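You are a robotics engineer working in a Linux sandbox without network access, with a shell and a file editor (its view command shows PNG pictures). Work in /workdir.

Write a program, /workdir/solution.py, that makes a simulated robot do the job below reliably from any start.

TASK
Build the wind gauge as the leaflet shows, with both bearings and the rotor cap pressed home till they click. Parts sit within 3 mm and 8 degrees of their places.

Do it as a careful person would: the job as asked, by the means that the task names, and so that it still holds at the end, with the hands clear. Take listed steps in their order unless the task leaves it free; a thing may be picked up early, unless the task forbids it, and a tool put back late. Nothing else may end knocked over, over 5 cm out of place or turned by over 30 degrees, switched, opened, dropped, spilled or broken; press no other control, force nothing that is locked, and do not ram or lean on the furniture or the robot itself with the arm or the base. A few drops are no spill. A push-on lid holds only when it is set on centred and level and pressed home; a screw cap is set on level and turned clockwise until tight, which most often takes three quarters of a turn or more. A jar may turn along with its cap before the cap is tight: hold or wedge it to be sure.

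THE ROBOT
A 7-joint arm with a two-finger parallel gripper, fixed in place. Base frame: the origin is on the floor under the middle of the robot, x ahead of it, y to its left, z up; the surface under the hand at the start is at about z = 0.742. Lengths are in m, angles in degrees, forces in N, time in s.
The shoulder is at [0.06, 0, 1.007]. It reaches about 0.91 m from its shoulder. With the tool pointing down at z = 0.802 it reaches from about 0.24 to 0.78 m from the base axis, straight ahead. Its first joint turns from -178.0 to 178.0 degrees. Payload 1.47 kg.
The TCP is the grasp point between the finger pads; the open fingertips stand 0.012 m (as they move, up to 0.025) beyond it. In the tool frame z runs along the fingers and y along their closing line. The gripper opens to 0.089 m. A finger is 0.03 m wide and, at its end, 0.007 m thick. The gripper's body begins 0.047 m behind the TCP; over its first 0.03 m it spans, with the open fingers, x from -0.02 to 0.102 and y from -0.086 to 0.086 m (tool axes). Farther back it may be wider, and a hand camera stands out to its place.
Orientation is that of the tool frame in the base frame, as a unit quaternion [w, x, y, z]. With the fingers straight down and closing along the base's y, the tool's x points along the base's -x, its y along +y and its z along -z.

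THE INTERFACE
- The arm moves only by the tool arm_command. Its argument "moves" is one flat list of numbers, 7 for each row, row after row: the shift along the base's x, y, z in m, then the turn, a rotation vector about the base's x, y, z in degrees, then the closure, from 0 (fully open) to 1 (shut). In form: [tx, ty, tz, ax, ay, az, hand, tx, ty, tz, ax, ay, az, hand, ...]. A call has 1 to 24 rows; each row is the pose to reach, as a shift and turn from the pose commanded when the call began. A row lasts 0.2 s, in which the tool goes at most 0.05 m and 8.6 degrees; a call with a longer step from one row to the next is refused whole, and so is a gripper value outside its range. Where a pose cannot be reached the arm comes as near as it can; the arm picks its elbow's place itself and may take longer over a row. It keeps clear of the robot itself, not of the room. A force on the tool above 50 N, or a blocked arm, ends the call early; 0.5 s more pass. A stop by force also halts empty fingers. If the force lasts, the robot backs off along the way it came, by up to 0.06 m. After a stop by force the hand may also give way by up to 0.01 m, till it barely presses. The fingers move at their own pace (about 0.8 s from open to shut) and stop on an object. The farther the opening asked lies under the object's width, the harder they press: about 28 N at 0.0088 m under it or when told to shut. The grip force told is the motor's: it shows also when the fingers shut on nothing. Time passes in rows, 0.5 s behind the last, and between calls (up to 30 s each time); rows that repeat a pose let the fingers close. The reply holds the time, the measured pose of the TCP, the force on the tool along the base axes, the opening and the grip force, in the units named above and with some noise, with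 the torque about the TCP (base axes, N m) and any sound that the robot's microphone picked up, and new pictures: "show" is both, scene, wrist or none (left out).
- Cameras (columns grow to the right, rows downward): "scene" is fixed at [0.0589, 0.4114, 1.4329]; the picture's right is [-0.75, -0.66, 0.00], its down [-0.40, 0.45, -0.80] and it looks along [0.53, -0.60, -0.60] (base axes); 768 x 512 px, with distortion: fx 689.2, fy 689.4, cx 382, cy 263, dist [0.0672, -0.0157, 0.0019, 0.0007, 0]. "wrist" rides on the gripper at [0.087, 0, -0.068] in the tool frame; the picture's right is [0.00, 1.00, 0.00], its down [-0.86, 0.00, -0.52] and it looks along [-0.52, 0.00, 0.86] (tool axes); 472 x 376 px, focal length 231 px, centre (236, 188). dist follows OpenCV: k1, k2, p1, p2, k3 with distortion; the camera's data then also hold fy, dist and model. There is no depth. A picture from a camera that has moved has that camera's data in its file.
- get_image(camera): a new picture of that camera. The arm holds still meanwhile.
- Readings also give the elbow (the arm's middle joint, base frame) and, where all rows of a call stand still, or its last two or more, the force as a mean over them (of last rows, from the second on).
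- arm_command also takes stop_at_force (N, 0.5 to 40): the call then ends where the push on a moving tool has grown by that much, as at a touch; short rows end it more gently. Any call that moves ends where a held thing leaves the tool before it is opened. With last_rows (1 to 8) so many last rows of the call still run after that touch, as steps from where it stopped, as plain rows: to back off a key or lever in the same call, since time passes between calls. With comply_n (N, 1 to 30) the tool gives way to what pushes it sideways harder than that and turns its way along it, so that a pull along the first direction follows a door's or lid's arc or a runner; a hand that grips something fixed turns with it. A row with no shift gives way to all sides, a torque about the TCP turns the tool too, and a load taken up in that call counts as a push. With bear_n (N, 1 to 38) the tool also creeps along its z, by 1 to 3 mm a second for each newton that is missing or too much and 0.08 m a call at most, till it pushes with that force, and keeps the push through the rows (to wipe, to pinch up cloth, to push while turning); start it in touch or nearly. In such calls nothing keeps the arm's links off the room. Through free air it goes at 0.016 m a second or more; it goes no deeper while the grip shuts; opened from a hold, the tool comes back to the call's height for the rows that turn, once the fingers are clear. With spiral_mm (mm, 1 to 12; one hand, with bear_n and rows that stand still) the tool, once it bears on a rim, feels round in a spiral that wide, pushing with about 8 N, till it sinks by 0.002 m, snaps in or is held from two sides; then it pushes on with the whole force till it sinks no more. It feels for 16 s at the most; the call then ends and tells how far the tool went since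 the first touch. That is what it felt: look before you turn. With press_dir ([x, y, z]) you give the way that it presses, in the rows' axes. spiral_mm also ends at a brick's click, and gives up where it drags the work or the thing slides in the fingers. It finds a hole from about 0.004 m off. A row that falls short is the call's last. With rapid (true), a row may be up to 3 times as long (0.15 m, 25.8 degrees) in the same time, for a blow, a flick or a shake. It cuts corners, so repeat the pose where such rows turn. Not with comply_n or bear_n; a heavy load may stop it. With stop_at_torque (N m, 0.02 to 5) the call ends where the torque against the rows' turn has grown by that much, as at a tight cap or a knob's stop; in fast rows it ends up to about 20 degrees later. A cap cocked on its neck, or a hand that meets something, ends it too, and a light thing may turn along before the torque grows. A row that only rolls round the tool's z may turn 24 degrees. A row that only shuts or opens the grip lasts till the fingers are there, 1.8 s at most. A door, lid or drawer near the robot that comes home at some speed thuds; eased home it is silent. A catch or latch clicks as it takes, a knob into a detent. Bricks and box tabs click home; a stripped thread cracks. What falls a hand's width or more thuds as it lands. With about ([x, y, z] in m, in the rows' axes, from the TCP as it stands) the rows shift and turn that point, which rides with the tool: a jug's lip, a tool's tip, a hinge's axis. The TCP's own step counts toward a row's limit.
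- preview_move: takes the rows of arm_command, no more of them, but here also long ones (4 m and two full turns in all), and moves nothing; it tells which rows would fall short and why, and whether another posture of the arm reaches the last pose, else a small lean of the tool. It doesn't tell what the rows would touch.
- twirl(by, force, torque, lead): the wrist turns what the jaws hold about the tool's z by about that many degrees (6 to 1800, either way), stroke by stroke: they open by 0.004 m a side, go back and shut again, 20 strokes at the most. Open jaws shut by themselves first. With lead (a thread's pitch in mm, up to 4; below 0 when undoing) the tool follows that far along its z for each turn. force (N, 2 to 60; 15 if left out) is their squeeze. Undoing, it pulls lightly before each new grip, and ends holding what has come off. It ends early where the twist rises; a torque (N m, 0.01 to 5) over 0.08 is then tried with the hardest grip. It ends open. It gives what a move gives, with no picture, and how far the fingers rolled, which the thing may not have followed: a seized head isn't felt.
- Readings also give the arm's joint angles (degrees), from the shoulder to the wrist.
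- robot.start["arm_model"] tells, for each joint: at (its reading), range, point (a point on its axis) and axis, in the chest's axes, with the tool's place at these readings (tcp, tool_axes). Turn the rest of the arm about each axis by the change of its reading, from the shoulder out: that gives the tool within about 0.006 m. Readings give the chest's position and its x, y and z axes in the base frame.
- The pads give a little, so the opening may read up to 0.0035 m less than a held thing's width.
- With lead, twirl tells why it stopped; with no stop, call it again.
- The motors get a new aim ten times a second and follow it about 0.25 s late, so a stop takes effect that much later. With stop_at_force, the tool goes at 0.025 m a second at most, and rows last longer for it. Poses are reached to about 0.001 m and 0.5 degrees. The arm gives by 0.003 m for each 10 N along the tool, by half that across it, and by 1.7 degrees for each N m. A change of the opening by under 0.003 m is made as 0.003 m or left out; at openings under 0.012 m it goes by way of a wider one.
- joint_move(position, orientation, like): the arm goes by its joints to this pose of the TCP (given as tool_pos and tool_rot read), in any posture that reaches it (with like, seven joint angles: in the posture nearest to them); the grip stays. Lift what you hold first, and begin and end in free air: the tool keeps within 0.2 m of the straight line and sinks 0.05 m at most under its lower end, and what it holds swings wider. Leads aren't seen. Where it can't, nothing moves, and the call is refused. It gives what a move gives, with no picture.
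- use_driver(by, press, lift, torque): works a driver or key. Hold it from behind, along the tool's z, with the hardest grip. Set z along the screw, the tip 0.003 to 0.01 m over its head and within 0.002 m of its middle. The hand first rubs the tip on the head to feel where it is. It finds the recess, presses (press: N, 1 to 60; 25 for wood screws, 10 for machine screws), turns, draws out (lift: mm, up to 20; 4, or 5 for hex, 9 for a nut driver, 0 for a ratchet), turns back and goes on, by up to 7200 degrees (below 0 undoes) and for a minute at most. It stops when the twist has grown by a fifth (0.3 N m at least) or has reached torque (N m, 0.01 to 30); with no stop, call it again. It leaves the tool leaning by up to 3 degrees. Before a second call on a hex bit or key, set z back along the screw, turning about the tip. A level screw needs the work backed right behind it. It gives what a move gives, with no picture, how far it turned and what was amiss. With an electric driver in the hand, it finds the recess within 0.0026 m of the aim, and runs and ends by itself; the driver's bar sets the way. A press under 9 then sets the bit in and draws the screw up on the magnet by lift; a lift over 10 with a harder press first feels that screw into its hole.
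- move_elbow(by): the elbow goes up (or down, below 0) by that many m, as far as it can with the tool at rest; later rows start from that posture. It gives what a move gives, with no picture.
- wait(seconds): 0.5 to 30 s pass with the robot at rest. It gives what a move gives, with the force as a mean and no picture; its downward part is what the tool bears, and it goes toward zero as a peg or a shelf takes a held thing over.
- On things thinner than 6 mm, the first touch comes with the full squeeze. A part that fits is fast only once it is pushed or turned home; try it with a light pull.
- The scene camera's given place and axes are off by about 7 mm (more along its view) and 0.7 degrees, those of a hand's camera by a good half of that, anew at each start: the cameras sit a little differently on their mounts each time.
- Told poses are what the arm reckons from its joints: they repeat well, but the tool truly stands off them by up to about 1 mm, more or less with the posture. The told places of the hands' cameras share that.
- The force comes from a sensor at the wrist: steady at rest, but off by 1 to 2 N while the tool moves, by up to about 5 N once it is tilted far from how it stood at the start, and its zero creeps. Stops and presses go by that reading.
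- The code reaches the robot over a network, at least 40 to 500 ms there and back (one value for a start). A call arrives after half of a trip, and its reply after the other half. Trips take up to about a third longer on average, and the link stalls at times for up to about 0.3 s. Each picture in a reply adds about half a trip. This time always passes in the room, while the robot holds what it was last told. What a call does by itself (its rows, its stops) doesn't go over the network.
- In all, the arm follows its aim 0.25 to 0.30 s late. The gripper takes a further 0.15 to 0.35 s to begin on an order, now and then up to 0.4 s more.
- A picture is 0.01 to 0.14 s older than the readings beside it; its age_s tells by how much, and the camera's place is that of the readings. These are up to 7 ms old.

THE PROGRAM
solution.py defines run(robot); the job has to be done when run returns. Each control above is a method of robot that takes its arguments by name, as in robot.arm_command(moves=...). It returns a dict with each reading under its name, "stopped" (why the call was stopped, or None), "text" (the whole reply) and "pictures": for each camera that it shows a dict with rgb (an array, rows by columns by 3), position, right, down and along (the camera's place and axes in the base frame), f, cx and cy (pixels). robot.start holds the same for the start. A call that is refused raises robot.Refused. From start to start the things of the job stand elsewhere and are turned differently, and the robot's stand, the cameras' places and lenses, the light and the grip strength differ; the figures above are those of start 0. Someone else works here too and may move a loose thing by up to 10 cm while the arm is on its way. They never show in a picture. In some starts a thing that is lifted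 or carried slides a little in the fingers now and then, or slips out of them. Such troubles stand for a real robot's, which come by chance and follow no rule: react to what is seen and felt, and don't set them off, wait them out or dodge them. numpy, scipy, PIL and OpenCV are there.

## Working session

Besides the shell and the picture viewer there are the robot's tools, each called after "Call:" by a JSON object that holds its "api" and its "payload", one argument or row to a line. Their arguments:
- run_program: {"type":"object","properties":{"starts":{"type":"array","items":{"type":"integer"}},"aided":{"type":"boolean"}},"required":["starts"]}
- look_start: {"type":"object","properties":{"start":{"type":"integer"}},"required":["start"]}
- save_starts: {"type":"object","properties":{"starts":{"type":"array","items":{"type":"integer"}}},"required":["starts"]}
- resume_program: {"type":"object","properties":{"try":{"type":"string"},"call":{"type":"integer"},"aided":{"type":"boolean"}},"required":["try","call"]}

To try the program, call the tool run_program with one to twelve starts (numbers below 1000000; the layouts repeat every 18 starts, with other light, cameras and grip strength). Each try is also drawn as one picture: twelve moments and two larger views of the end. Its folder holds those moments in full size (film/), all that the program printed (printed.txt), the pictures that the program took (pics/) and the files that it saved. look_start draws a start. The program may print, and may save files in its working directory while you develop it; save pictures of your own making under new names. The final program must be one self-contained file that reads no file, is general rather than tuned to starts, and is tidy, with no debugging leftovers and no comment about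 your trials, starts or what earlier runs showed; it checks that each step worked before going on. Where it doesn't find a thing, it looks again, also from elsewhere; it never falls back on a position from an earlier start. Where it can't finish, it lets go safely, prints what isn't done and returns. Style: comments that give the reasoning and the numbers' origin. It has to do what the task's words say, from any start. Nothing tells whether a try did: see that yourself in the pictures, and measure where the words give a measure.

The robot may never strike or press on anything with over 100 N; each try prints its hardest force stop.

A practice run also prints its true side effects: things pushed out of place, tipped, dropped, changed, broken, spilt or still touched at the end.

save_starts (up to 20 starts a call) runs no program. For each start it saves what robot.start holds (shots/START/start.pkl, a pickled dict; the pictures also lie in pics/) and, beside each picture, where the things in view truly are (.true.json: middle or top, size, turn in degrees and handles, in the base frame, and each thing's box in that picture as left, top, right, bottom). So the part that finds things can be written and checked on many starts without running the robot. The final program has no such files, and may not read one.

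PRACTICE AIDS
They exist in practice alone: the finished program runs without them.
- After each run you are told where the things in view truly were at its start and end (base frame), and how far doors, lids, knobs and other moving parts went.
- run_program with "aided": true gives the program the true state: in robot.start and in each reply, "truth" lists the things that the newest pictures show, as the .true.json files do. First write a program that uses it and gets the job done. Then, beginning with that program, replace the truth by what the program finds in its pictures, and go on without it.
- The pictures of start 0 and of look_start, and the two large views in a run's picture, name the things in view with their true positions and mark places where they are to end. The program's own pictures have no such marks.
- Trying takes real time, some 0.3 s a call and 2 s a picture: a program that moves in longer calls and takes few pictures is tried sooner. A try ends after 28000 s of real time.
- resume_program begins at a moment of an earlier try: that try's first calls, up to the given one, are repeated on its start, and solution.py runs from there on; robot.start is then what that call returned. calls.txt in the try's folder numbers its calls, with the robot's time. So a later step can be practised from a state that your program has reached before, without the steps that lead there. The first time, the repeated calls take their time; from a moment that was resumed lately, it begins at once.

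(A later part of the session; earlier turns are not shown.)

View /workdir/v/stop359.png

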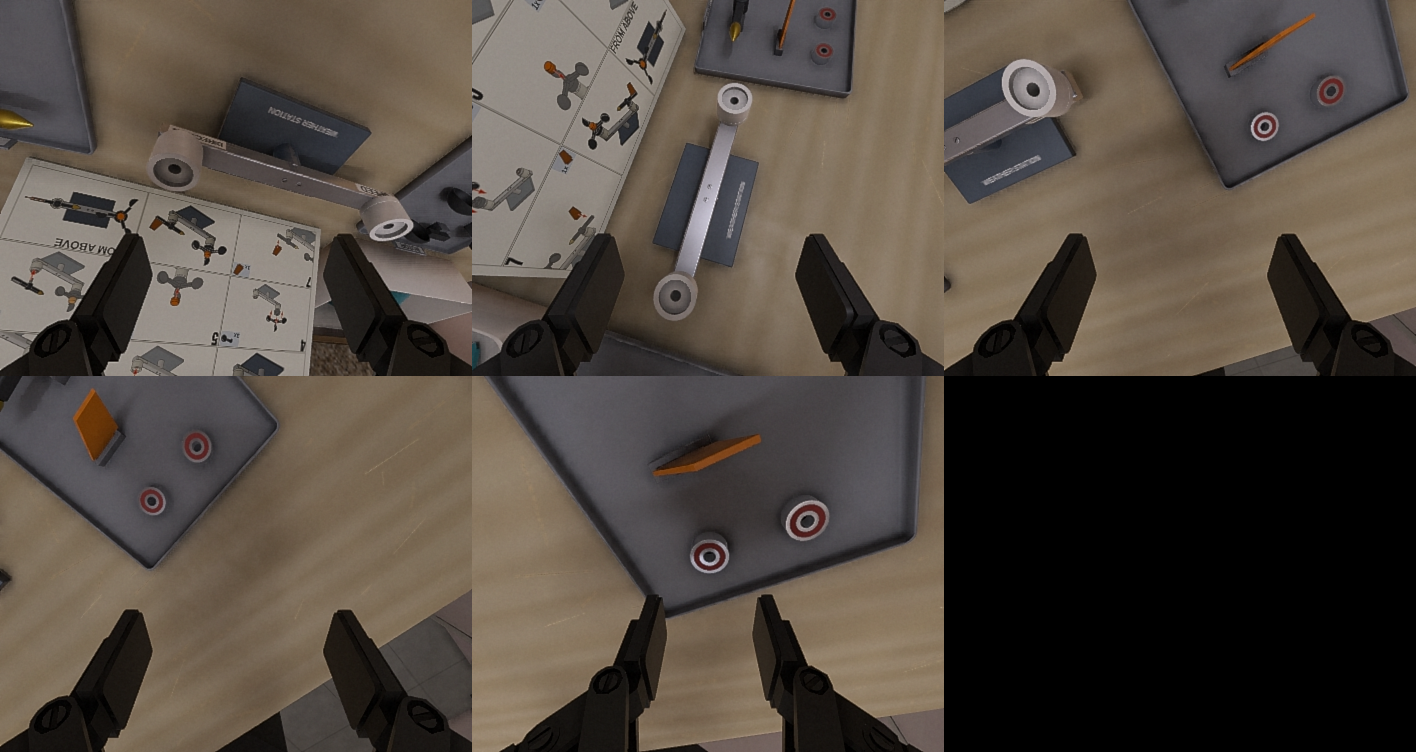

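```bash
cd /workdir && awk '/== rotor bearing/,/== vane bearing/' runs/048_start339/printed.txt | head -50 | cut -c1-260; grep -n "def " solution.py | sed -n 1,200p | cut -c1-140
```

```text
== rotor bearing 72.2
  places [0.89, 0.7, 0.14, 0.12]
  found [0.9, 0.83]  T tilt 0 err [ 0.5 -0.4  0.9] 0.0
  grasp -22 0 [0.54, 0.559] [0.09, 0.074]
  near 0.95  T tilt 0 err [ 0.6 -0.2  1. ] 0.0
  !! 97.8 [0.5529, -0.3699, 0.7813] 0.0481 None stopped in row 1: the force on the tool changed by as much as was asked; the commanded pose now lies on the row's line, as far along as the tool got []
rotor bearing: a move was stopped: stopped in row 1: the force on the tool changed by as much as was asked; the commanded pose now lies on the row's line, as far along as the tool got.
      D wind gauge arm [0.681, -0.121, 0.786] -93.0 0
      D rotor hub [0.726, 0.247, 0.78] -93.0 0
      D wind scoop [0.753, 0.155, 0.765] -93.0 0
      D wind scoop [0.678, 0.159, 0.765] -93.0 0
      D wind vane [0.698, -0.402, 0.772] -88.0 2
      D tail fin [0.623, -0.387, 0.78] -88.0 0
      D sealed bearing [0.556, -0.399, 0.751] -91.0 0
      D sealed bearing [0.554, -0.444, 0.751] -88.0 0
      D vane parts tray [0.628, -0.407, 0.757] -88.0 0
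  found [0.88, 0.85, 0.1, 0.09]  T tilt 0 err [ 0.6 -0.2  0.8] 0.0
  grasp -57 0 [0.589, 0.559] [0.142, 0.074]
  near 0.94  T tilt 0 err [ 0.7 -0.2  0.8] 0.0
  near 1.0  T tilt 0 err [ 0.5 -0.2  1.2] 0.0
  T tilt 0 err [ 0.4 -0.3  1.2] 0.0
   stand 0.82 1 [-0.1 -0. ]   best [0.1 0.2 0.2] [0.  0.6 0. ] 0.98  T tilt 0 err [ 0.3 -0.2  0.2] -0.0
   stand 0.79 2 [-0.  0.]   best [ 0.  -0.1  0.3] [ 0.  0. -0.] 1.0  T tilt 1 err [0.1 0.1 0.5] -0.0
  in  . . . . . . [ 0.8 -0.1  0.4]F[-0.3  0.1  2.7] [ 0.3 -0.1  0.4]F[0.5 0.1 4.9]
   stand 0.73 2 [ 0.1 -0.1]   best [-0.1 -0.2  0.1] [-0.4 -1.1 -0. ] 0.94  result [0.3 0.2 0.2][ 1.4 -0.5 -0. ] 0.94  T tilt 0 err [ 0.4 -0.4 -0.2] -0.0
   stand 0.8 1 [-0.1 -0. ]  press [-5.  1. 22.] ['snap'] [-0.3  0.4 -3. ]
== vane bearing 185.8
25:def shift(x=0.0, y=0.0, z=0.0):
31:def turn(x=0.0, y=0.0, z=0.0):
38:def inv(T):
42:def apply(T, points):
46:def rotvec(R):
50:def yaw_of(T):
54:def tilt_of(T):
58:def upright(position, yaw):
62:def wrap(angle, period=360.0):
66:def unit(v):
79:    def __init__(self, spacing=1.5):
84:    def _steps(self, length):
88:    def _add(self, points, tangents):
93:    def _spokes(axis, fractions):
97:    def solid(self, corners):
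103:    def line(self, a, b):
108:    def loop(self, corners):
113:    def circle(self, centre, radius, axis=UP):
118:    def prism(self, corners, depth):
124:    def box(self, x0, x1, half_width, z0, z1):
127:    def cone(self, a, b, radius_a, radius_b):
133:    def cylinder(self, radius, z0, z1, x=0.0):
137:    def dome(self, centre, radius, axis):
144:    def include(self, other, pose):
146:        def placed(point):
155:    def edges(self, eye):
177:    def hides(self, points, eye, margin):
190:    def corners(self):
193:    def distance(self, points):
198:def rectangle(x0, x1, half_width, z):
205:def stand_shape():
214:def bearing_shape():
222:def hub_shape():
232:def scoop_shape():
238:def cap_shape():
244:def vane_shape():
253:def fin_shape():
261:def finger_tip(width):
266:def hand_shape(width):
277:def wrist_shape():
287:    def __init__(self, reply):
301:    def pixels(self, points):
304:    def inside(self, pixels, border):
308:    def colours(self, pixels):
313:    def edge_offsets(self, pixels, normals, reach):
332:    def __init__(self, shape, pose, held=False):
335:    def pose_in(self, view):
338:    def pivot(self):
344:    def middle(self):
348:def visible_edges(body, view, mount, others=()):
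368:def fit(free, views, mount, scene=(), reaches=(5, 4, 3, 2, 2, 1.5), mount_doubt=None):
408:def support(body, views, mount, scene=()):
419:def fit_best(body, starts, doubt, views, mount, scene):
434:def edge_pixels(view):
445:def edge_nearness(view, blur):
460:def black(view):
467:def orange(view):
472:def pale(view):
476:def steel(view):
481:def in_sight(points, camera, scene):
489:def silhouette(shape, pose, view, mount):
498:def contrast(kind, body, views, mount, scene):
510:def seal_contrast(body, views, mount):
525:def likeness(kind, body, views, mount, scene=()):
533:def search(kind, rests, view, mount, wanted, stride=2, count=8):
542:    def lookup(points, pose, group):
546:    def best_in(group, pose):
582:def overlap(a, b):
588:def locate(kind, rests, views, mount, wanted, scene=(), doubt=(3, 3, 0.5, 0.5, 0.5, 6), hints=()):
603:def clutter(part, views, mount):
613:    def share(frame, width=0.030):
632:def tool_pose(position, side, lean=0.0):
637:def bearing_of(position):
641:def stretch(tool):
651:def split_pose(tool):
663:def join_pose(values):
667:def lies_level(tool):
674:    def __init__(self, robot):
684:    def _read(self, reply):
694:    def _call(self, control, **arguments):
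700:    def send(self, poses, **options):
718:    def move(self, goal, step=0.04, swing=8.0, **options):
729:    def travel(self, goal, **options):
734:    def rest(self, rows=2, **options):
737:    def nudge(self, by):
741:    def trim(self, goal, tolerance=0.25 * MM, tries=5):
749:    def grip(self, width):
754:    def look(self):
758:    def twisted(self):
763:    def swing_to(self, goal):
789:    def __init__(self, name, shape, tone, spots, period, levels,
795:    def without_spin(self, doubt):
820:    def __init__(self, name, kind, parent, seat):
843:def within_reach(tool, limit=0.63):
853:def at_height(tool, z):
857:def ahead_of(tool):
862:def level(pose):
866:def lowest(shape, pose):
870:def apart(a, b):
875:def around(place, radius):
879:def pad_places(slant, *stances):
895:def ways_to_lay(kind, pose):
929:def ways_to_lay_vane(pose):
954:    def __init__(self, robot):
964:    def gauge_points(self):
968:    def gauge_top(self):
971:    def safe_height(self):
977:    def clearance(self, shape, pose):
983:    def on_bench(self, places):
988:    def free_spot(self):
992:    def rise(self, height):
996:    def tip_hand(self, goal, height):
1011:    def go_over(self, goal):
1027:    def viewpoint(self, target, distance, side=0.0, lean=31.0):
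1035:    def look_at(self, target, distance, side=0.0, lean=31.0):
1039:    def look_twice(self, place):
1045:    def look_closely(self, place):
1048:    def look_round(self, place):
1053:    def spot_on_table(self, distance, azimuth):
1056:    def survey(self, sweep):
1062:    def find_stand(self):
1082:    def calibrate(self, rough):
1102:    def family(self, name):
1107:    def note_pose(self, name, pose):
1112:    def refit(self, name, doubt, views, extra=()):
1123:    def refit_gauge(self, views, name, extra=()):
1130:    def find_gauge_again(self):
1142:    def respin(self, name, views):
1154:    def __init__(self, robot):
1163:    def locate(self, kind, views, wanted):
1168:    def find(self, kind):
1190:    def seated(self, step, held):
1198:    def plan_grasp(self, step, part, views):
1226:    def close_on(self, kind, pose, width):
1240:    def pick(self, step):
1270:    def track(self, kind, view):
1288:    def line_up(self, step):
1304:    def insert(self, kind, goal, axis):
1339:    def in_slot(self):
1353:    def place(self, step):
1371:    def release(self, kind):
1377:    def set_down(self, kind, pose):
1383:    def let_go(self, kind):
1396:    def sits(self, step, views):
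1410:    def inspect(self, step):
1420:    def press(self, step):
1424:        def over(gap):
1452:    def locate_fallen(self, kind, views, wanted, hints=()):
1464:        def possible(places):
1479:    def find_fallen(self, kind, place):
1502:    def on_free_spot(self, part):
1505:    def plan_turn(self, kind, part, views, blocked):
1534:    def take_fallen(self, kind, part, width, grasp):
1558:    def recover(self, kind, place, up):
1596:    def place_sideways(self, step):
1612:    def do(self, step):
1649:    def true_up(self, step, handle):
1675:    def build(self):
1686:    def withdraw(self):
1694:def run(robot):
```

```bash
cd /workdir && sed -n 1,630p solution.py
```

```text
"""Builds the wind gauge in the leaflet's order: both bearings, hub, three scoops, cap, vane and fin.

Everything is found with the hand camera, by fitting edge models of the kit's parts to its pictures.
The stand serves to calibrate that camera and gives the table's height. Each part is measured again in
the fingers, together with its seat, then felt into the seat and looked at afterwards. Bearings and cap
are pressed until the microphone hears them click. A fallen bearing, hub, cap or vane is sought, brought
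upright and set in anew. At the end rotor and vane are checked, and turned into line if they have spun.
"""
from contextlib import suppress
from itertools import product

import cv2
import numpy as np
from scipy.ndimage import map_coordinates
from scipy.spatial import ConvexHull, cKDTree
from scipy.spatial.transform import Rotation

MM = 0.001
UP = np.array([0.0, 0.0, 1.0])
SHOULDER = np.array([0.06, 0.0, 1.007])


# ---------------------------------------------------------------- poses (4 x 4 matrices)

def shift(x=0.0, y=0.0, z=0.0):
    T = np.eye(4)
    T[:3, 3] = x, y, z
    return T


def turn(x=0.0, y=0.0, z=0.0):
    """A rotation vector in degrees as a pose."""
    T = np.eye(4)
    T[:3, :3] = Rotation.from_rotvec([x, y, z], degrees=True).as_matrix()
    return T


def inv(T):
    return np.linalg.inv(T)


def apply(T, points):
    return np.asarray(points) @ T[:3, :3].T + T[:3, 3]


def rotvec(R):
    return Rotation.from_matrix(R[:3, :3]).as_rotvec(degrees=True)


def yaw_of(T):
    return np.degrees(np.arctan2(T[1, 0] - T[0, 1], T[0, 0] + T[1, 1]))


def tilt_of(T):
    return np.degrees(np.arccos(np.clip(T[2, 2], -1, 1)))


def upright(position, yaw):
    return shift(*position) @ turn(z=yaw)


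def wrap(angle, period=360.0):
    return (angle + period / 2) % period - period / 2


def unit(v):
    v = np.asarray(v, float)
    return v / np.maximum(np.linalg.norm(v, axis=-1, keepdims=True), 1e-12)


# ---------------------------------------------------------------- edge models

class Shape:
    """A thing's edges as points with tangents, and convex solids that hide edges.

    It is built from sizes in mm and answers in m.
    """

    def __init__(self, spacing=1.5):
        self.spacing = spacing
        self.points, self.tangents = np.zeros((0, 3)), np.zeros((0, 3))
        self.solids, self.cones, self.domes = [], [], []

    def _steps(self, length):
        n = max(2, int(round(length / self.spacing)))
        return (np.arange(n)[:, None] + 0.5) / n

    def _add(self, points, tangents):
        self.points = np.vstack([self.points, points * MM])
        self.tangents = np.vstack([self.tangents, np.broadcast_to(tangents, points.shape)])

    @staticmethod
    def _spokes(axis, fractions):
        u = unit(np.cross(axis, [0.3, 0.5, 0.1]))
        return np.cos(2 * np.pi * fractions) * u + np.sin(2 * np.pi * fractions) * np.cross(axis, u)

    def solid(self, corners):
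        corners = np.asarray(corners, float) * MM
        planes = np.unique(np.round(ConvexHull(corners).equations, 6), axis=0)
        self.solids.append((planes, corners))
        return self

    def line(self, a, b):
        a, b = np.array(a, float), np.array(b, float)
        self._add(a + (b - a) * self._steps(np.linalg.norm(b - a)), unit(b - a))
        return self

    def loop(self, corners):
        for a, b in zip(corners, np.roll(corners, 1, axis=0)):
            self.line(a, b)
        return self

    def circle(self, centre, radius, axis=UP):
        spokes = self._spokes(axis, self._steps(2 * np.pi * radius))
        self._add(centre + radius * spokes, np.cross(axis, spokes))
        return self

    def prism(self, corners, depth):
        corners = np.array(corners, float)
        for corner in corners:
            self.line(corner, corner + depth)
        return self.loop(corners).loop(corners + depth).solid(np.vstack([corners, corners + depth]))

    def box(self, x0, x1, half_width, z0, z1):
        return self.prism(rectangle(x0, x1, half_width, z0), [0, 0, z1 - z0])

    def cone(self, a, b, radius_a, radius_b):
        a, b = np.array(a, float), np.array(b, float)
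        spokes = self._spokes(unit(b - a), np.arange(24)[:, None] / 24)
        self.cones.append((a, b, radius_a, radius_b))
        return self.solid(np.vstack([a + radius_a * spokes, b + radius_b * spokes]))

    def cylinder(self, radius, z0, z1, x=0.0):
        self.circle([x, 0, z0], radius).circle([x, 0, z1], radius)
        return self.cone([x, 0, z0], [x, 0, z1], radius, radius)

    def dome(self, centre, radius, axis):
        centre, axis = np.array(centre, float), np.array(axis, float)
        spokes = self._spokes(axis, np.arange(16)[:, None] / 16)
        rings = [np.cos(a) * spokes + np.sin(a) * axis for a in np.radians([0, 22, 45, 67, 85])]
        self.domes.append((centre, radius, axis))
        return self.circle(centre, radius, axis).solid(centre + radius * np.vstack(rings))

    def include(self, other, pose):
        """Add another shape, standing at that pose."""
        def placed(point):
            return apply(pose, point * MM) / MM

        self._add(placed(other.points / MM), other.tangents @ pose[:3, :3].T)
        self.cones += [(placed(a), placed(b), *radii) for a, b, *radii in other.cones]
        self.domes += [(placed(centre), radius, pose[:3, :3] @ axis) for centre, radius, axis in other.domes]
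        for _, corners in other.solids:
            self.solid(placed(corners / MM))

    def edges(self, eye):
        """The sharp edges, and the outlines of the round surfaces as seen from eye."""
        seen = Shape(self.spacing)
        seen.points, seen.tangents = self.points, self.tangents
        for a, b, radius_a, radius_b in self.cones:
            axis, ray = unit(b - a), eye / MM - a
            across = ray - axis * (ray @ axis)
            radius_at_eye = radius_a + (radius_b - radius_a) * (ray @ axis) / np.linalg.norm(b - a)
            cos = radius_at_eye / max(np.linalg.norm(across), 1e-9)
            if abs(cos) < 0.8:
                for side in (-1, 1):
                    spoke = cos * unit(across) + side * np.sqrt(1 - cos ** 2) * np.cross(axis, unit(across))
                    seen.line(a + radius_a * spoke, b + radius_b * spoke)
        for centre, radius, axis in self.domes:
            ray = eye / MM - centre
            cos = min(radius / np.linalg.norm(ray), 1.0)
            spokes = self._spokes(unit(ray), self._steps(2 * np.pi * radius))
            normals = cos * unit(ray) + np.sqrt(1 - cos ** 2) * spokes
            on_dome = normals @ axis > 0
            seen._add(centre + radius * normals[on_dome], np.cross(unit(ray), spokes[on_dome]))
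        return seen.points, seen.tangents

    def hides(self, points, eye, margin):
        """Which points lie behind one of the solids, these being grown by margin."""
        hidden = np.zeros(len(points), bool)
        for planes, _ in self.solids:
            outside = points @ planes[:, :3].T + planes[:, 3] - margin
            rate = (eye - points) @ planes[:, :3].T
            rate[np.abs(rate) < 1e-12] = 1e-12
            cut = -outside / rate
            enter = np.where(rate < 0, cut, 0).max(axis=1, initial=0)
            leave = np.where(rate > 0, cut, 1).min(axis=1, initial=1)
            hidden |= enter < leave
        return hidden

    def corners(self):
        return np.vstack([corners for _, corners in self.solids])

    def distance(self, points):
        """About how far the nearest of the points is from the solids; below zero inside."""
        return min((points @ planes[:, :3].T + planes[:, 3]).max(axis=1).min() for planes, _ in self.solids)


def rectangle(x0, x1, half_width, z):
    return np.array([[x0, -half_width, z], [x1, -half_width, z], [x1, half_width, z], [x0, half_width, z]], float)


# The kit's parts. All sizes are in mm, measured by fitting these models to close pictures.
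# Each part's x runs along the gauge's arm, from its SPEED end to its DIRECTION end.

def stand_shape():
    """Origin on the table, under the middle of the arm."""
    shape = Shape(3.0).box(-75, 75, 55, 0, 13).box(-129, 129, 11.2, 46, 62).cone([0, 0, 13], [0, 0, 46], 11, 11)
    shape.spacing = 1.5
    for x in (-110, 110):
        shape.cylinder(20, 62, 92, x).circle([x, 0, 92], 15.2)
    return shape


def bearing_shape():
    """Origin in the middle of the lower face."""
    shape = Shape().cylinder(15, 0, 14)
    for radius in (12.4, 7.8, 4.9):
        shape.circle([0, 0, 0], radius).circle([0, 0, 14], radius)
    return shape


def hub_shape():
    """Origin in the middle of the face with the three sockets."""
    shape = Shape().cylinder(23.9, -15.9, 0).cylinder(4.7, -43.5, -16)
    shape.circle([0, 0, 0], 6.9).cone([0, 0, 0], [0, 0, 9.3], 6.9, 6.9).circle([0, 0, 9.8], 6.4)
    shape.cone([0, 0, 10], [0, 0, 17.6], 3.9, 3.9).circle([0, 0, 18.1], 3.4)
    for angle in (0, 120, 240):
        shape.loop(apply(turn(z=angle), rectangle(8.55, 18.4, 4.9, 0)))
    return shape


def scoop_shape():
    """Origin where the peg meets the bar."""
    shape = Shape(1.0).box(-4.9, 35, 5.8, 0.4, 9.6).box(-4.7, 4.7, 4.7, -11.6, 0)
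    return shape.dome([55.8, 0, 4.9], 20.8, [0, 1, 0])


def cap_shape():
    """Origin in the middle of the lower face."""
    shape = Shape().circle([0, 0, 0], 14.9).cone([0, 0, 0], [0, 0, 12.5], 15, 15)
    return shape.circle([0, 0, 14.5], 13.6).circle([0, 0, 0], 4.1).solid([*rectangle(-5, 5, 5, 12), (0, 0, 16)])


def vane_shape():
    """Origin where the shaft meets the boss."""
    shape = Shape().cylinder(11.8, 0, 19.4).cylinder(4.7, -27.5, 0)
    shape.box(-49.8, 41.8, 5.9, 6, 17.8).box(41.8, 82.8, 5.9, 4.5, 18.1)
    shape.cone([-50, 0, 12], [-61, 0, 12], 7.3, 7.3).cone([-63, 0, 12], [-78, 0, 12], 7.0, 0.5)
    shape.spacing = 1.0
    return shape.loop(rectangle(46.05, 78.55, 1.85, 18.1))


def fin_shape():
    """Origin where the middle of the tab meets the blade."""
    blade = [[-20.1, -1.5, 0], [23.8, -1.5, 0], [40.2, -1.5, 55.3], [12.9, -1.5, 55.3]]
    return Shape(1.0).prism(blade, [0, 3, 0]).box(-15.7, 15.7, 1.5, -9.5, 0)


# ---------------------------------------------------------------- measuring in pictures

def finger_tip(width):
    """How far the fingertips stand beyond the TCP: 12 mm when open, 25 mm at most, on 55 mm links."""
    return np.sqrt(0.055 ** 2 - (width / 2 - 0.009) ** 2) - 0.030


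def hand_shape(width):
    """The fingers, their links and the palm in the tool frame, as things that hide edges."""
    shape, half, tip = Shape(), width / 2 / MM, finger_tip(width) / MM
    for side in (-1, 1):
        pad = [(half, tip), (half + 7, tip), (half, tip - 50), (half + 18, tip - 45)]
        link = [(half + 2, tip - 45), (half + 26, tip - 42), (half + 36, tip - 62), (50, -90), (8, -90)]
        for outline, reach in ((pad, 16), (link, 20)):
            shape.solid([(x, side * y, z) for y, z in outline for x in (-reach, reach)])
    return shape.solid([(x, y, z) for x in (-38, 38) for y in (-60, 60) for z in (-51, -100)])


def wrist_shape():
    """The palm, the wrist, the camera on its stalk and the block opposite it, in the tool frame."""
    shape = Shape().cone([0, 0, -105], [0, 0, -300], 40, 50).cone([30, 0, -125], [92, 0, -85], 8, 8)
    shape.solid(np.vstack([rectangle(-20, 20, 45, -47), rectangle(-30, 30, 48, -110)]))
    return shape.box(75, 116, 16, -104, -59).box(-56, -30, 22, -130, -88)


class View:
    """A picture of the hand camera, with the told poses of camera and tool."""

    def __init__(self, reply):
        picture = reply['pictures']['wrist']
        self.rgb = picture['rgb'].astype(np.float32)
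        self.f = picture['f']
        self.centre = np.array([picture['cx'], picture['cy']]) - 0.5  # pixel middles are whole numbers here
        self.camera = shift(*picture['position'])
        axes = np.array([picture['right'], picture['down'], picture['along']]).T
        self.camera[:3, :3] = Rotation.from_matrix(axes).as_matrix()
        self.tool = reply['tool']
        self.hand = hand_shape(reply['width'])
        # The weakest brightness slope that counts as an edge, from the picture's own grain.
        smooth = cv2.blur(self.rgb, (1, 3))
        self.faint = max(1.5, 2.2 * np.median(np.linalg.norm(smooth[:, 2:] - smooth[:, :-2], axis=2)) / 2)

    def pixels(self, points):
        return self.centre + self.f * points[..., :2] / np.maximum(points[..., 2:], 1e-3)

    def inside(self, pixels, border):
        size = np.array(self.rgb.shape[1::-1])
        return np.all((pixels > border) & (pixels < size - 1 - border), axis=-1)

    def colours(self, pixels):
        rows_columns = np.moveaxis(pixels[..., ::-1], -1, 0)
        return np.stack([map_coordinates(self.rgb[..., c], rows_columns, order=1, mode='nearest')
                         for c in range(3)], axis=-1)

    def edge_offsets(self, pixels, normals, reach):
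        """How far along each normal the likeliest edge lies (pixels), and how clear it is (0 to 1)."""
        steps = np.arange(-reach - 1.5, reach + 1.75, 0.5)
        along = normals[:, ::-1] * [1, -1]
        line = pixels[:, None] + steps[:, None] * normals[:, None]
        profile = sum(self.colours(line + k * along[:, None]) for k in (-1, 0, 1)) / 3
        slope = np.linalg.norm(profile[:, 4:] - profile[:, :-4], axis=2) / 2
        before, here, after = slope[:, :-2], slope[:, 1:-1], slope[:, 2:]
        steps = steps[3:-3]
        clear = np.clip(1 - self.faint / np.maximum(here, 1e-6), 0, 1) * (here >= before) * (here > after)
        best = np.argmax(clear * np.sqrt(here) * np.exp(-(steps / reach) ** 2), axis=1)
        pick = np.arange(len(pixels)), best
        bend = np.minimum(before[pick] - 2 * here[pick] + after[pick], -1e-6)
        return steps[best] + np.clip(0.25 * (before[pick] - after[pick]) / bend, -0.5, 0.5), clear[pick]


class Body:
    """A shape at a pose: in the base frame, or in the tool frame while it is held."""

    def __init__(self, shape, pose, held=False):
        self.shape, self.pose, self.held = shape, pose, held

    def pose_in(self, view):
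        return view.tool @ self.pose if self.held else self.pose

    def pivot(self):
        """The frame in which it may shift and turn: its own, or while held one at the pads' ends with z downward."""
        if not self.held:
            return np.eye(4)
        return inv(self.pose) @ shift(z=0.019) @ turn(y=-np.degrees(np.arcsin(self.pose[0, 2])))

    def middle(self):
        return apply(self.pose, (self.shape.points.min(axis=0) + self.shape.points.max(axis=0)) / 2)


def visible_edges(body, view, mount, others=()):
    """The body's edge points that the view can see: their index, place, pixel and normal in the picture."""
    camera, pose = view.camera @ mount, body.pose_in(view)
    eye = apply(inv(pose), camera[:3, 3])
    points, tangents = body.shape.edges(eye)
    to_camera = inv(camera) @ pose
    ahead = apply(to_camera, points)
    pixels = view.pixels(ahead)
    step = view.pixels(apply(to_camera, points + 0.1 * MM * tangents)) - pixels
    end_on = np.linalg.norm(step, axis=1) < 0.3 * 0.1 * MM * view.f / np.maximum(ahead[:, 2], 1e-3)
    keep = (ahead[:, 2] > 0.03) & view.inside(pixels, 3) & ~end_on
    keep[keep] = ~body.shape.hides(points[keep], eye, -0.15 * MM)
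    covers = [(view.hand, view.tool, 1.5 * MM)]
    covers += [(other.shape, other.pose_in(view), -0.15 * MM) for other in others if other is not body]
    for shape, place, margin in covers:
        local = inv(place) @ pose
        keep[keep] = ~shape.hides(apply(local, points[keep]), apply(local, eye), margin)
    return np.flatnonzero(keep), points[keep], pixels[keep], unit(step[keep])[:, ::-1] * [1, -1]


def fit(free, views, mount, scene=(), reaches=(5, 4, 3, 2, 2, 1.5), mount_doubt=None):
    """Move the bodies until their edges lie on those in the views; returns the camera's mount.

    free holds pairs of a body and the doubt about its present pose: mm along and degrees about the
    axes of its pivot. With mount_doubt the camera's place on the hand is fitted too.
    """
    bodies = [body for body, _ in free]
    doubts = [doubt for _, doubt in free] + [mount_doubt or (0,) * 6]
    scale = np.tile([MM] * 3 + [np.pi / 180] * 3, len(doubts))
    prior = 1 / (np.maximum(np.concatenate(doubts), 1e-4) * scale) ** 2
    moved = np.zeros(len(prior))
    for reach in reaches:
        normal, pull = np.diag(prior), -prior * moved
        for view in views:
            for k, body in enumerate(bodies):
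                _, points, pixels, normals = visible_edges(body, view, mount, [*bodies, *scene])
                if len(points) < 8:
                    continue
                offsets, weights = view.edge_offsets(pixels, normals, reach)
                weights /= (1 + (offsets / max(0.5, reach / 2.5)) ** 2) ** 2
                points = apply(inv(body.pivot()), points)
                to_camera = inv(view.camera @ mount) @ body.pose_in(view) @ body.pivot()
                ahead = apply(to_camera, points)
                by_camera = np.c_[normals, -(normals * ahead[:, :2]).sum(axis=1) / ahead[:, 2]]
                by_camera *= view.f / ahead[:, 2:]
                by_body = by_camera @ to_camera[:3, :3]
                J = np.zeros((len(points), len(prior)))
                J[:, 6 * k:6 * k + 6] = np.c_[by_body, np.cross(points, by_body)]
                J[:, -6:] = -np.c_[by_camera, np.cross(ahead, by_camera)]
                normal += J.T @ (J * weights[:, None])
                pull += J.T @ (weights * offsets)
        step = np.linalg.solve(normal, pull)
        moved += step
        steps = [shift(*s[:3]) @ turn(*np.degrees(s[3:])) for s in step.reshape(-1, 6)]
        for body, change in zip(bodies, steps):
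            body.pose = body.pose @ body.pivot() @ change @ inv(body.pivot())
        mount = mount @ steps[-1]
    return mount


def support(body, views, mount, scene=()):
    """The share of the body's visible edges that the views really show within a pixel."""
    found = []
    for view in views:
        _, _, pixels, normals = visible_edges(body, view, mount, scene)
        if len(pixels):
            offsets, clear = view.edge_offsets(pixels, normals, 2.5)
            found.extend((np.abs(offsets) < 0.8) * np.minimum(2 * clear, 1))
    return float(np.mean(found)) if len(found) >= 20 else 0.0


def fit_best(body, starts, doubt, views, mount, scene):
    """Fit from several poses, since a fit finds only nearby edges. A mm from its present pose costs 0.01 support."""
    trials = [Body(body.shape, pose, body.held) for pose in starts]
    scores = []
    for trial in trials:
        fit([(trial, doubt)], views, mount, scene, reaches=(3, 3, 2, 2, 1.5, 1.5))
        scores.append(support(trial, views, mount, scene) - 0.01 * np.linalg.norm(trial.middle() - body.middle()) / MM)
    body.pose = trials[np.argmax(scores)].pose


# ---------------------------------------------------------------- finding things

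DIRECTIONS = 8  # edge directions told apart while searching


def edge_pixels(view):
    """Where the picture has edges, and the direction of the slope there (radians)."""
    smooth = cv2.GaussianBlur(view.rgb, (0, 0), 0.7)
    dx, dy = cv2.Sobel(smooth, cv2.CV_32F, 1, 0), cv2.Sobel(smooth, cv2.CV_32F, 0, 1)
    channel = np.argmax(dx ** 2 + dy ** 2, axis=2)[..., None]
    dx, dy = (np.take_along_axis(d, channel, 2)[..., 0] for d in (dx, dy))
    weakest = 8 * view.faint  # Sobel gives eight times the slope
    edges = cv2.Canny(dx.astype(np.int16), dy.astype(np.int16), weakest, 2 * weakest, L2gradient=True)
    return edges > 0, np.arctan2(dy, dx)


def edge_nearness(view, blur):
    """For each direction, a map of how near an edge of that direction is, less what clutter gives anyway."""
    edges, slope = edge_pixels(view)
    maps = []
    for k in range(DIRECTIONS):
        alike = np.abs(wrap(slope - k * np.pi / DIRECTIONS, np.pi)) < np.pi / DIRECTIONS
        distance = cv2.distanceTransform((~(edges & alike)).astype(np.uint8), cv2.DIST_L2, 3)
        near = np.exp(-0.5 * (np.minimum(distance, 20) / blur) ** 2)
        maps.append(np.pad((near - 0.7 * cv2.blur(near, (31, 31)))[1:-1, 1:-1], 1))
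    return np.array(maps)


# Tones: maps that are above zero wherever a thing of that colour could be, and higher where it is likelier.
# Light, colour cast and table differ too much for more than such loose bounds.

def black(view):
    smooth = cv2.blur(view.rgb, (2, 2)) + 5
    grey = smooth.max(axis=2)
    around = cv2.morphologyEx(grey, cv2.MORPH_CLOSE, np.ones((55, 55), np.uint8))
    return np.log(0.8 * cv2.blur(around, (41, 41)) / grey) - np.ptp(smooth, axis=2) / 100


def orange(view):
    r, g, b = np.moveaxis(view.rgb + 10, -1, 0)
    return np.minimum(np.log(r / g) - 0.12, np.log(r / b) - 0.3)


def pale(view):
    return (view.rgb.min(axis=2) - 20) / (view.rgb.max(axis=2) + 1) - 0.35


def steel(view):
    """Steel mirrors whatever is around it."""
    return np.ones(view.rgb.shape[:2])


def in_sight(points, camera, scene):
    """Which points none of the scene's bodies hides from the camera."""
    seen = np.ones(len(points), bool)
    for body in scene:
        seen &= ~body.shape.hides(apply(inv(body.pose), points), apply(inv(body.pose), camera[:3, 3]), -0.5 * MM)
    return seen


def silhouette(shape, pose, view, mount):
    picture = np.zeros(view.rgb.shape[:2], np.uint8)
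    for _, corners in shape.solids:
        ahead = apply(inv(view.camera @ mount) @ pose, corners)
        if ahead[:, 2].min() > 0.01:
            cv2.fillConvexPoly(picture, cv2.convexHull(np.rint(view.pixels(ahead)).astype(np.int32)), 1)
    return picture


def contrast(kind, body, views, mount, scene):
    """From 0 to 1, how far a black or orange thing's tone stands out from what lies around it."""
    ranks = []
    for view in views:
        tone, own = kind.tone(view), silhouette(body.shape, body.pose, view, mount)
        free = cv2.dilate(silhouette(view.hand, view.tool, view, mount), np.ones((7, 7))) == 0
        rim = np.sort(tone[free & (cv2.dilate(own, np.ones((11, 11))) > cv2.dilate(own, np.ones((5, 5))))])
        if len(rim) > 20 and in_sight([body.middle()], view.camera, scene).all():
            ranks.extend(np.searchsorted(rim, tone[free & (own > 0)] - 0.1) / len(rim))
    return float(np.clip((np.mean(ranks) - 0.2) / 0.6, 0, 1)) if ranks else 0.5


def seal_contrast(body, views, mount):
    """From 0 to 1, how much redder a bearing's seal is than the steel rings on both sides of it."""
    spokes = np.array([turn(z=angle)[:3, 0] for angle in range(0, 360, 15)])
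    excess = [0.0]
    for view in views:
        to_camera = inv(view.camera @ mount) @ body.pose
        face = 0.014 * UP * (inv(to_camera)[2, 3] > 0)
        rings = np.array([view.pixels(apply(to_camera, face + radius * MM * spokes)) for radius in (10.1, 6.3, 13.7)])
        if view.inside(rings, 1).all():
            r, g, _ = np.moveaxis(view.colours(rings) + 10, -1, 0)
            seal, inner, outer = np.log(r / g)
            excess.append(np.median(seal - np.maximum(inner, outer)))
    return float(np.clip(0.3 + max(excess) / 0.06, 0, 1))


def likeness(kind, body, views, mount, scene=()):
    """From 0 to 1, how well the views bear out that such a thing lies there, by edges and colour."""
    score = support(body, views, mount, scene)
    if kind.tone is steel:
        return score * seal_contrast(body, views, mount)
    return score if kind.tone is pale else score * contrast(kind, body, views, mount, scene)


def search(kind, rests, view, mount, wanted, stride=2, count=8):
    """The likeliest poses of a thing that lies as in one of rests, but turned and at any of the wanted places."""
    camera, nearness, mask = view.camera @ mount, edge_nearness(view, 0.8 * stride), kind.tone(view) > 0
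    eye, last, anchor = camera[:3, 3], np.array(mask.shape[::-1]) - 1, kind.spots[0]
    pixels = np.argwhere((mask > silhouette(view.hand, view.tool, view, mount))[::stride, ::stride])[:, ::-1] * stride
    rays = np.c_[(pixels - view.centre) / view.f, np.ones(len(pixels))] @ camera[:3, :3].T
    tiles = (pixels // (32 * stride)) @ [1, 100]  # within a tile of the picture, the same edges are in sight
    radius = np.linalg.norm(kind.shape.points - anchor, axis=1).max()

    def lookup(points, pose, group):
        ahead = apply(inv(camera), group)[:, None] + (points - anchor) @ pose[:3, :3].T @ camera[:3, :3]
        return np.moveaxis(np.clip(np.rint(view.pixels(ahead)), 0, last).astype(int), -1, 0)

    def best_in(group, pose):
        columns, rows = lookup(kind.spots, pose, group)
        group = group[mask[rows, columns].mean(axis=1) > 0.7]
        if len(group) == 0:
            return 0, pose
        body = Body(kind.shape, shift(*group[len(group) // 2] - apply(pose, anchor)) @ pose)
        _, points, _, normals = visible_edges(body, view, mount)
        if len(points) < 30:
            return 0, pose
        directions = np.rint(np.arctan2(*normals.T[::-1]) * DIRECTIONS / np.pi).astype(int) % DIRECTIONS
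        for number in (24, 120):  # a few points sort out most places
            some = np.linspace(0, len(points) - 1, number).astype(int)
            columns, rows = lookup(points[some], pose, group)
            scores = nearness[directions[some], rows, columns].mean(axis=1)
            group = group[np.argsort(-scores)[:60]]
        return scores.max(), shift(*group[0] - apply(pose, anchor)) @ pose

    found = []
    for rest in rests:
        places = eye + rays * (apply(rest, anchor)[2] - eye[2]) / np.minimum(rays[:, 2:], -0.01)
        keep = wanted(places)
        period = kind.period if abs(rest[2, 2]) > 0.99 else 360
        yaws = np.arange(0, max(period, 1), np.degrees(7 * MM / radius))  # no edge is missed by more than 3.5 mm
        for tile in np.unique(tiles[keep]):
            group = places[keep & (tiles == tile)]
            found += [best_in(group, turn(z=yaw) @ rest) for yaw in yaws]
    best = []
    for score, pose in sorted(found, key=lambda pair: -pair[0]):
        if score < 0.25 or len(best) == count:
            break
        near = [other for other in best if np.linalg.norm(apply(pose, anchor) - apply(other, anchor)) < 0.02]
        if len(near) < 4:  # a few variants of each find, for the fit to choose from
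            best.append(pose)
    return best


def overlap(a, b):
    """Whether two finds claim the same room, so that only one of them can be real."""
    cores = np.vstack([(corners + corners.mean(axis=0)) / 2 for _, corners in b.shape.solids])
    return np.linalg.norm(a.middle() - b.middle()) < 0.025 or a.shape.distance(apply(inv(a.pose) @ b.pose, cores)) < 0


def locate(kind, rests, views, mount, wanted, scene=(), doubt=(3, 3, 0.5, 0.5, 0.5, 6), hints=()):
    """All things of that kind that the views may show, as pairs of likeness and body, the best first."""
    found = []
    for poses in (hints, *(search(kind, rests, view, mount, wanted, count=28) for view in views)):
        for pose in poses:
            body = Body(kind.shape, pose)
            fit([(body, kind.without_spin(doubt))], views, mount, scene)
            found.append((likeness(kind, body, views, mount, scene), body))
    best = []
    for score, body in sorted(found, key=lambda pair: -pair[0]):
        if not any(overlap(other, body) for _, other in best):
            best.append((score, body))
    return best


def clutter(part, views, mount):
    """A measure of what lies where the fingers would go: the share of edges there, for fingers along a frame's y."""
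    footprint = np.array([(x, y, 0) for x in range(-18, 19, 2) for y in range(-60, 61, 2) if abs(y) > 22]) * MM
    weights = np.where(np.abs(footprint[:, 1]) < 0.034, 3, 1)  # the fingertips go lowest
    maps = []
    for view in views:
        edges = cv2.blur(edge_pixels(view)[0].astype(np.float32), (3, 3))
        edges[cv2.dilate(silhouette(part.shape, part.pose, view, mount), np.ones((7, 7))) > 0] = 0
        maps.append(edges)

    def share(frame, width=0.030):
        points = footprint + np.sign(footprint) * [0, width / 2 - 0.015, 0]
        pixels = [view.pixels(apply(inv(view.camera @ mount) @ frame, points)) for view in views]
        return np.mean([np.average(map_coordinates(edges, at.T[::-1], order=1), weights=weights)
                        for edges, at in zip(maps, pixels)])
    return share
# ---------------------------------------------------------------- moving the arm

FULL_WIDTH = 0.0888


class Trouble(Exception):
    """A step did not go as planned."""


class Hopeless(Exception):
    """Trying the step again would not help."""
```

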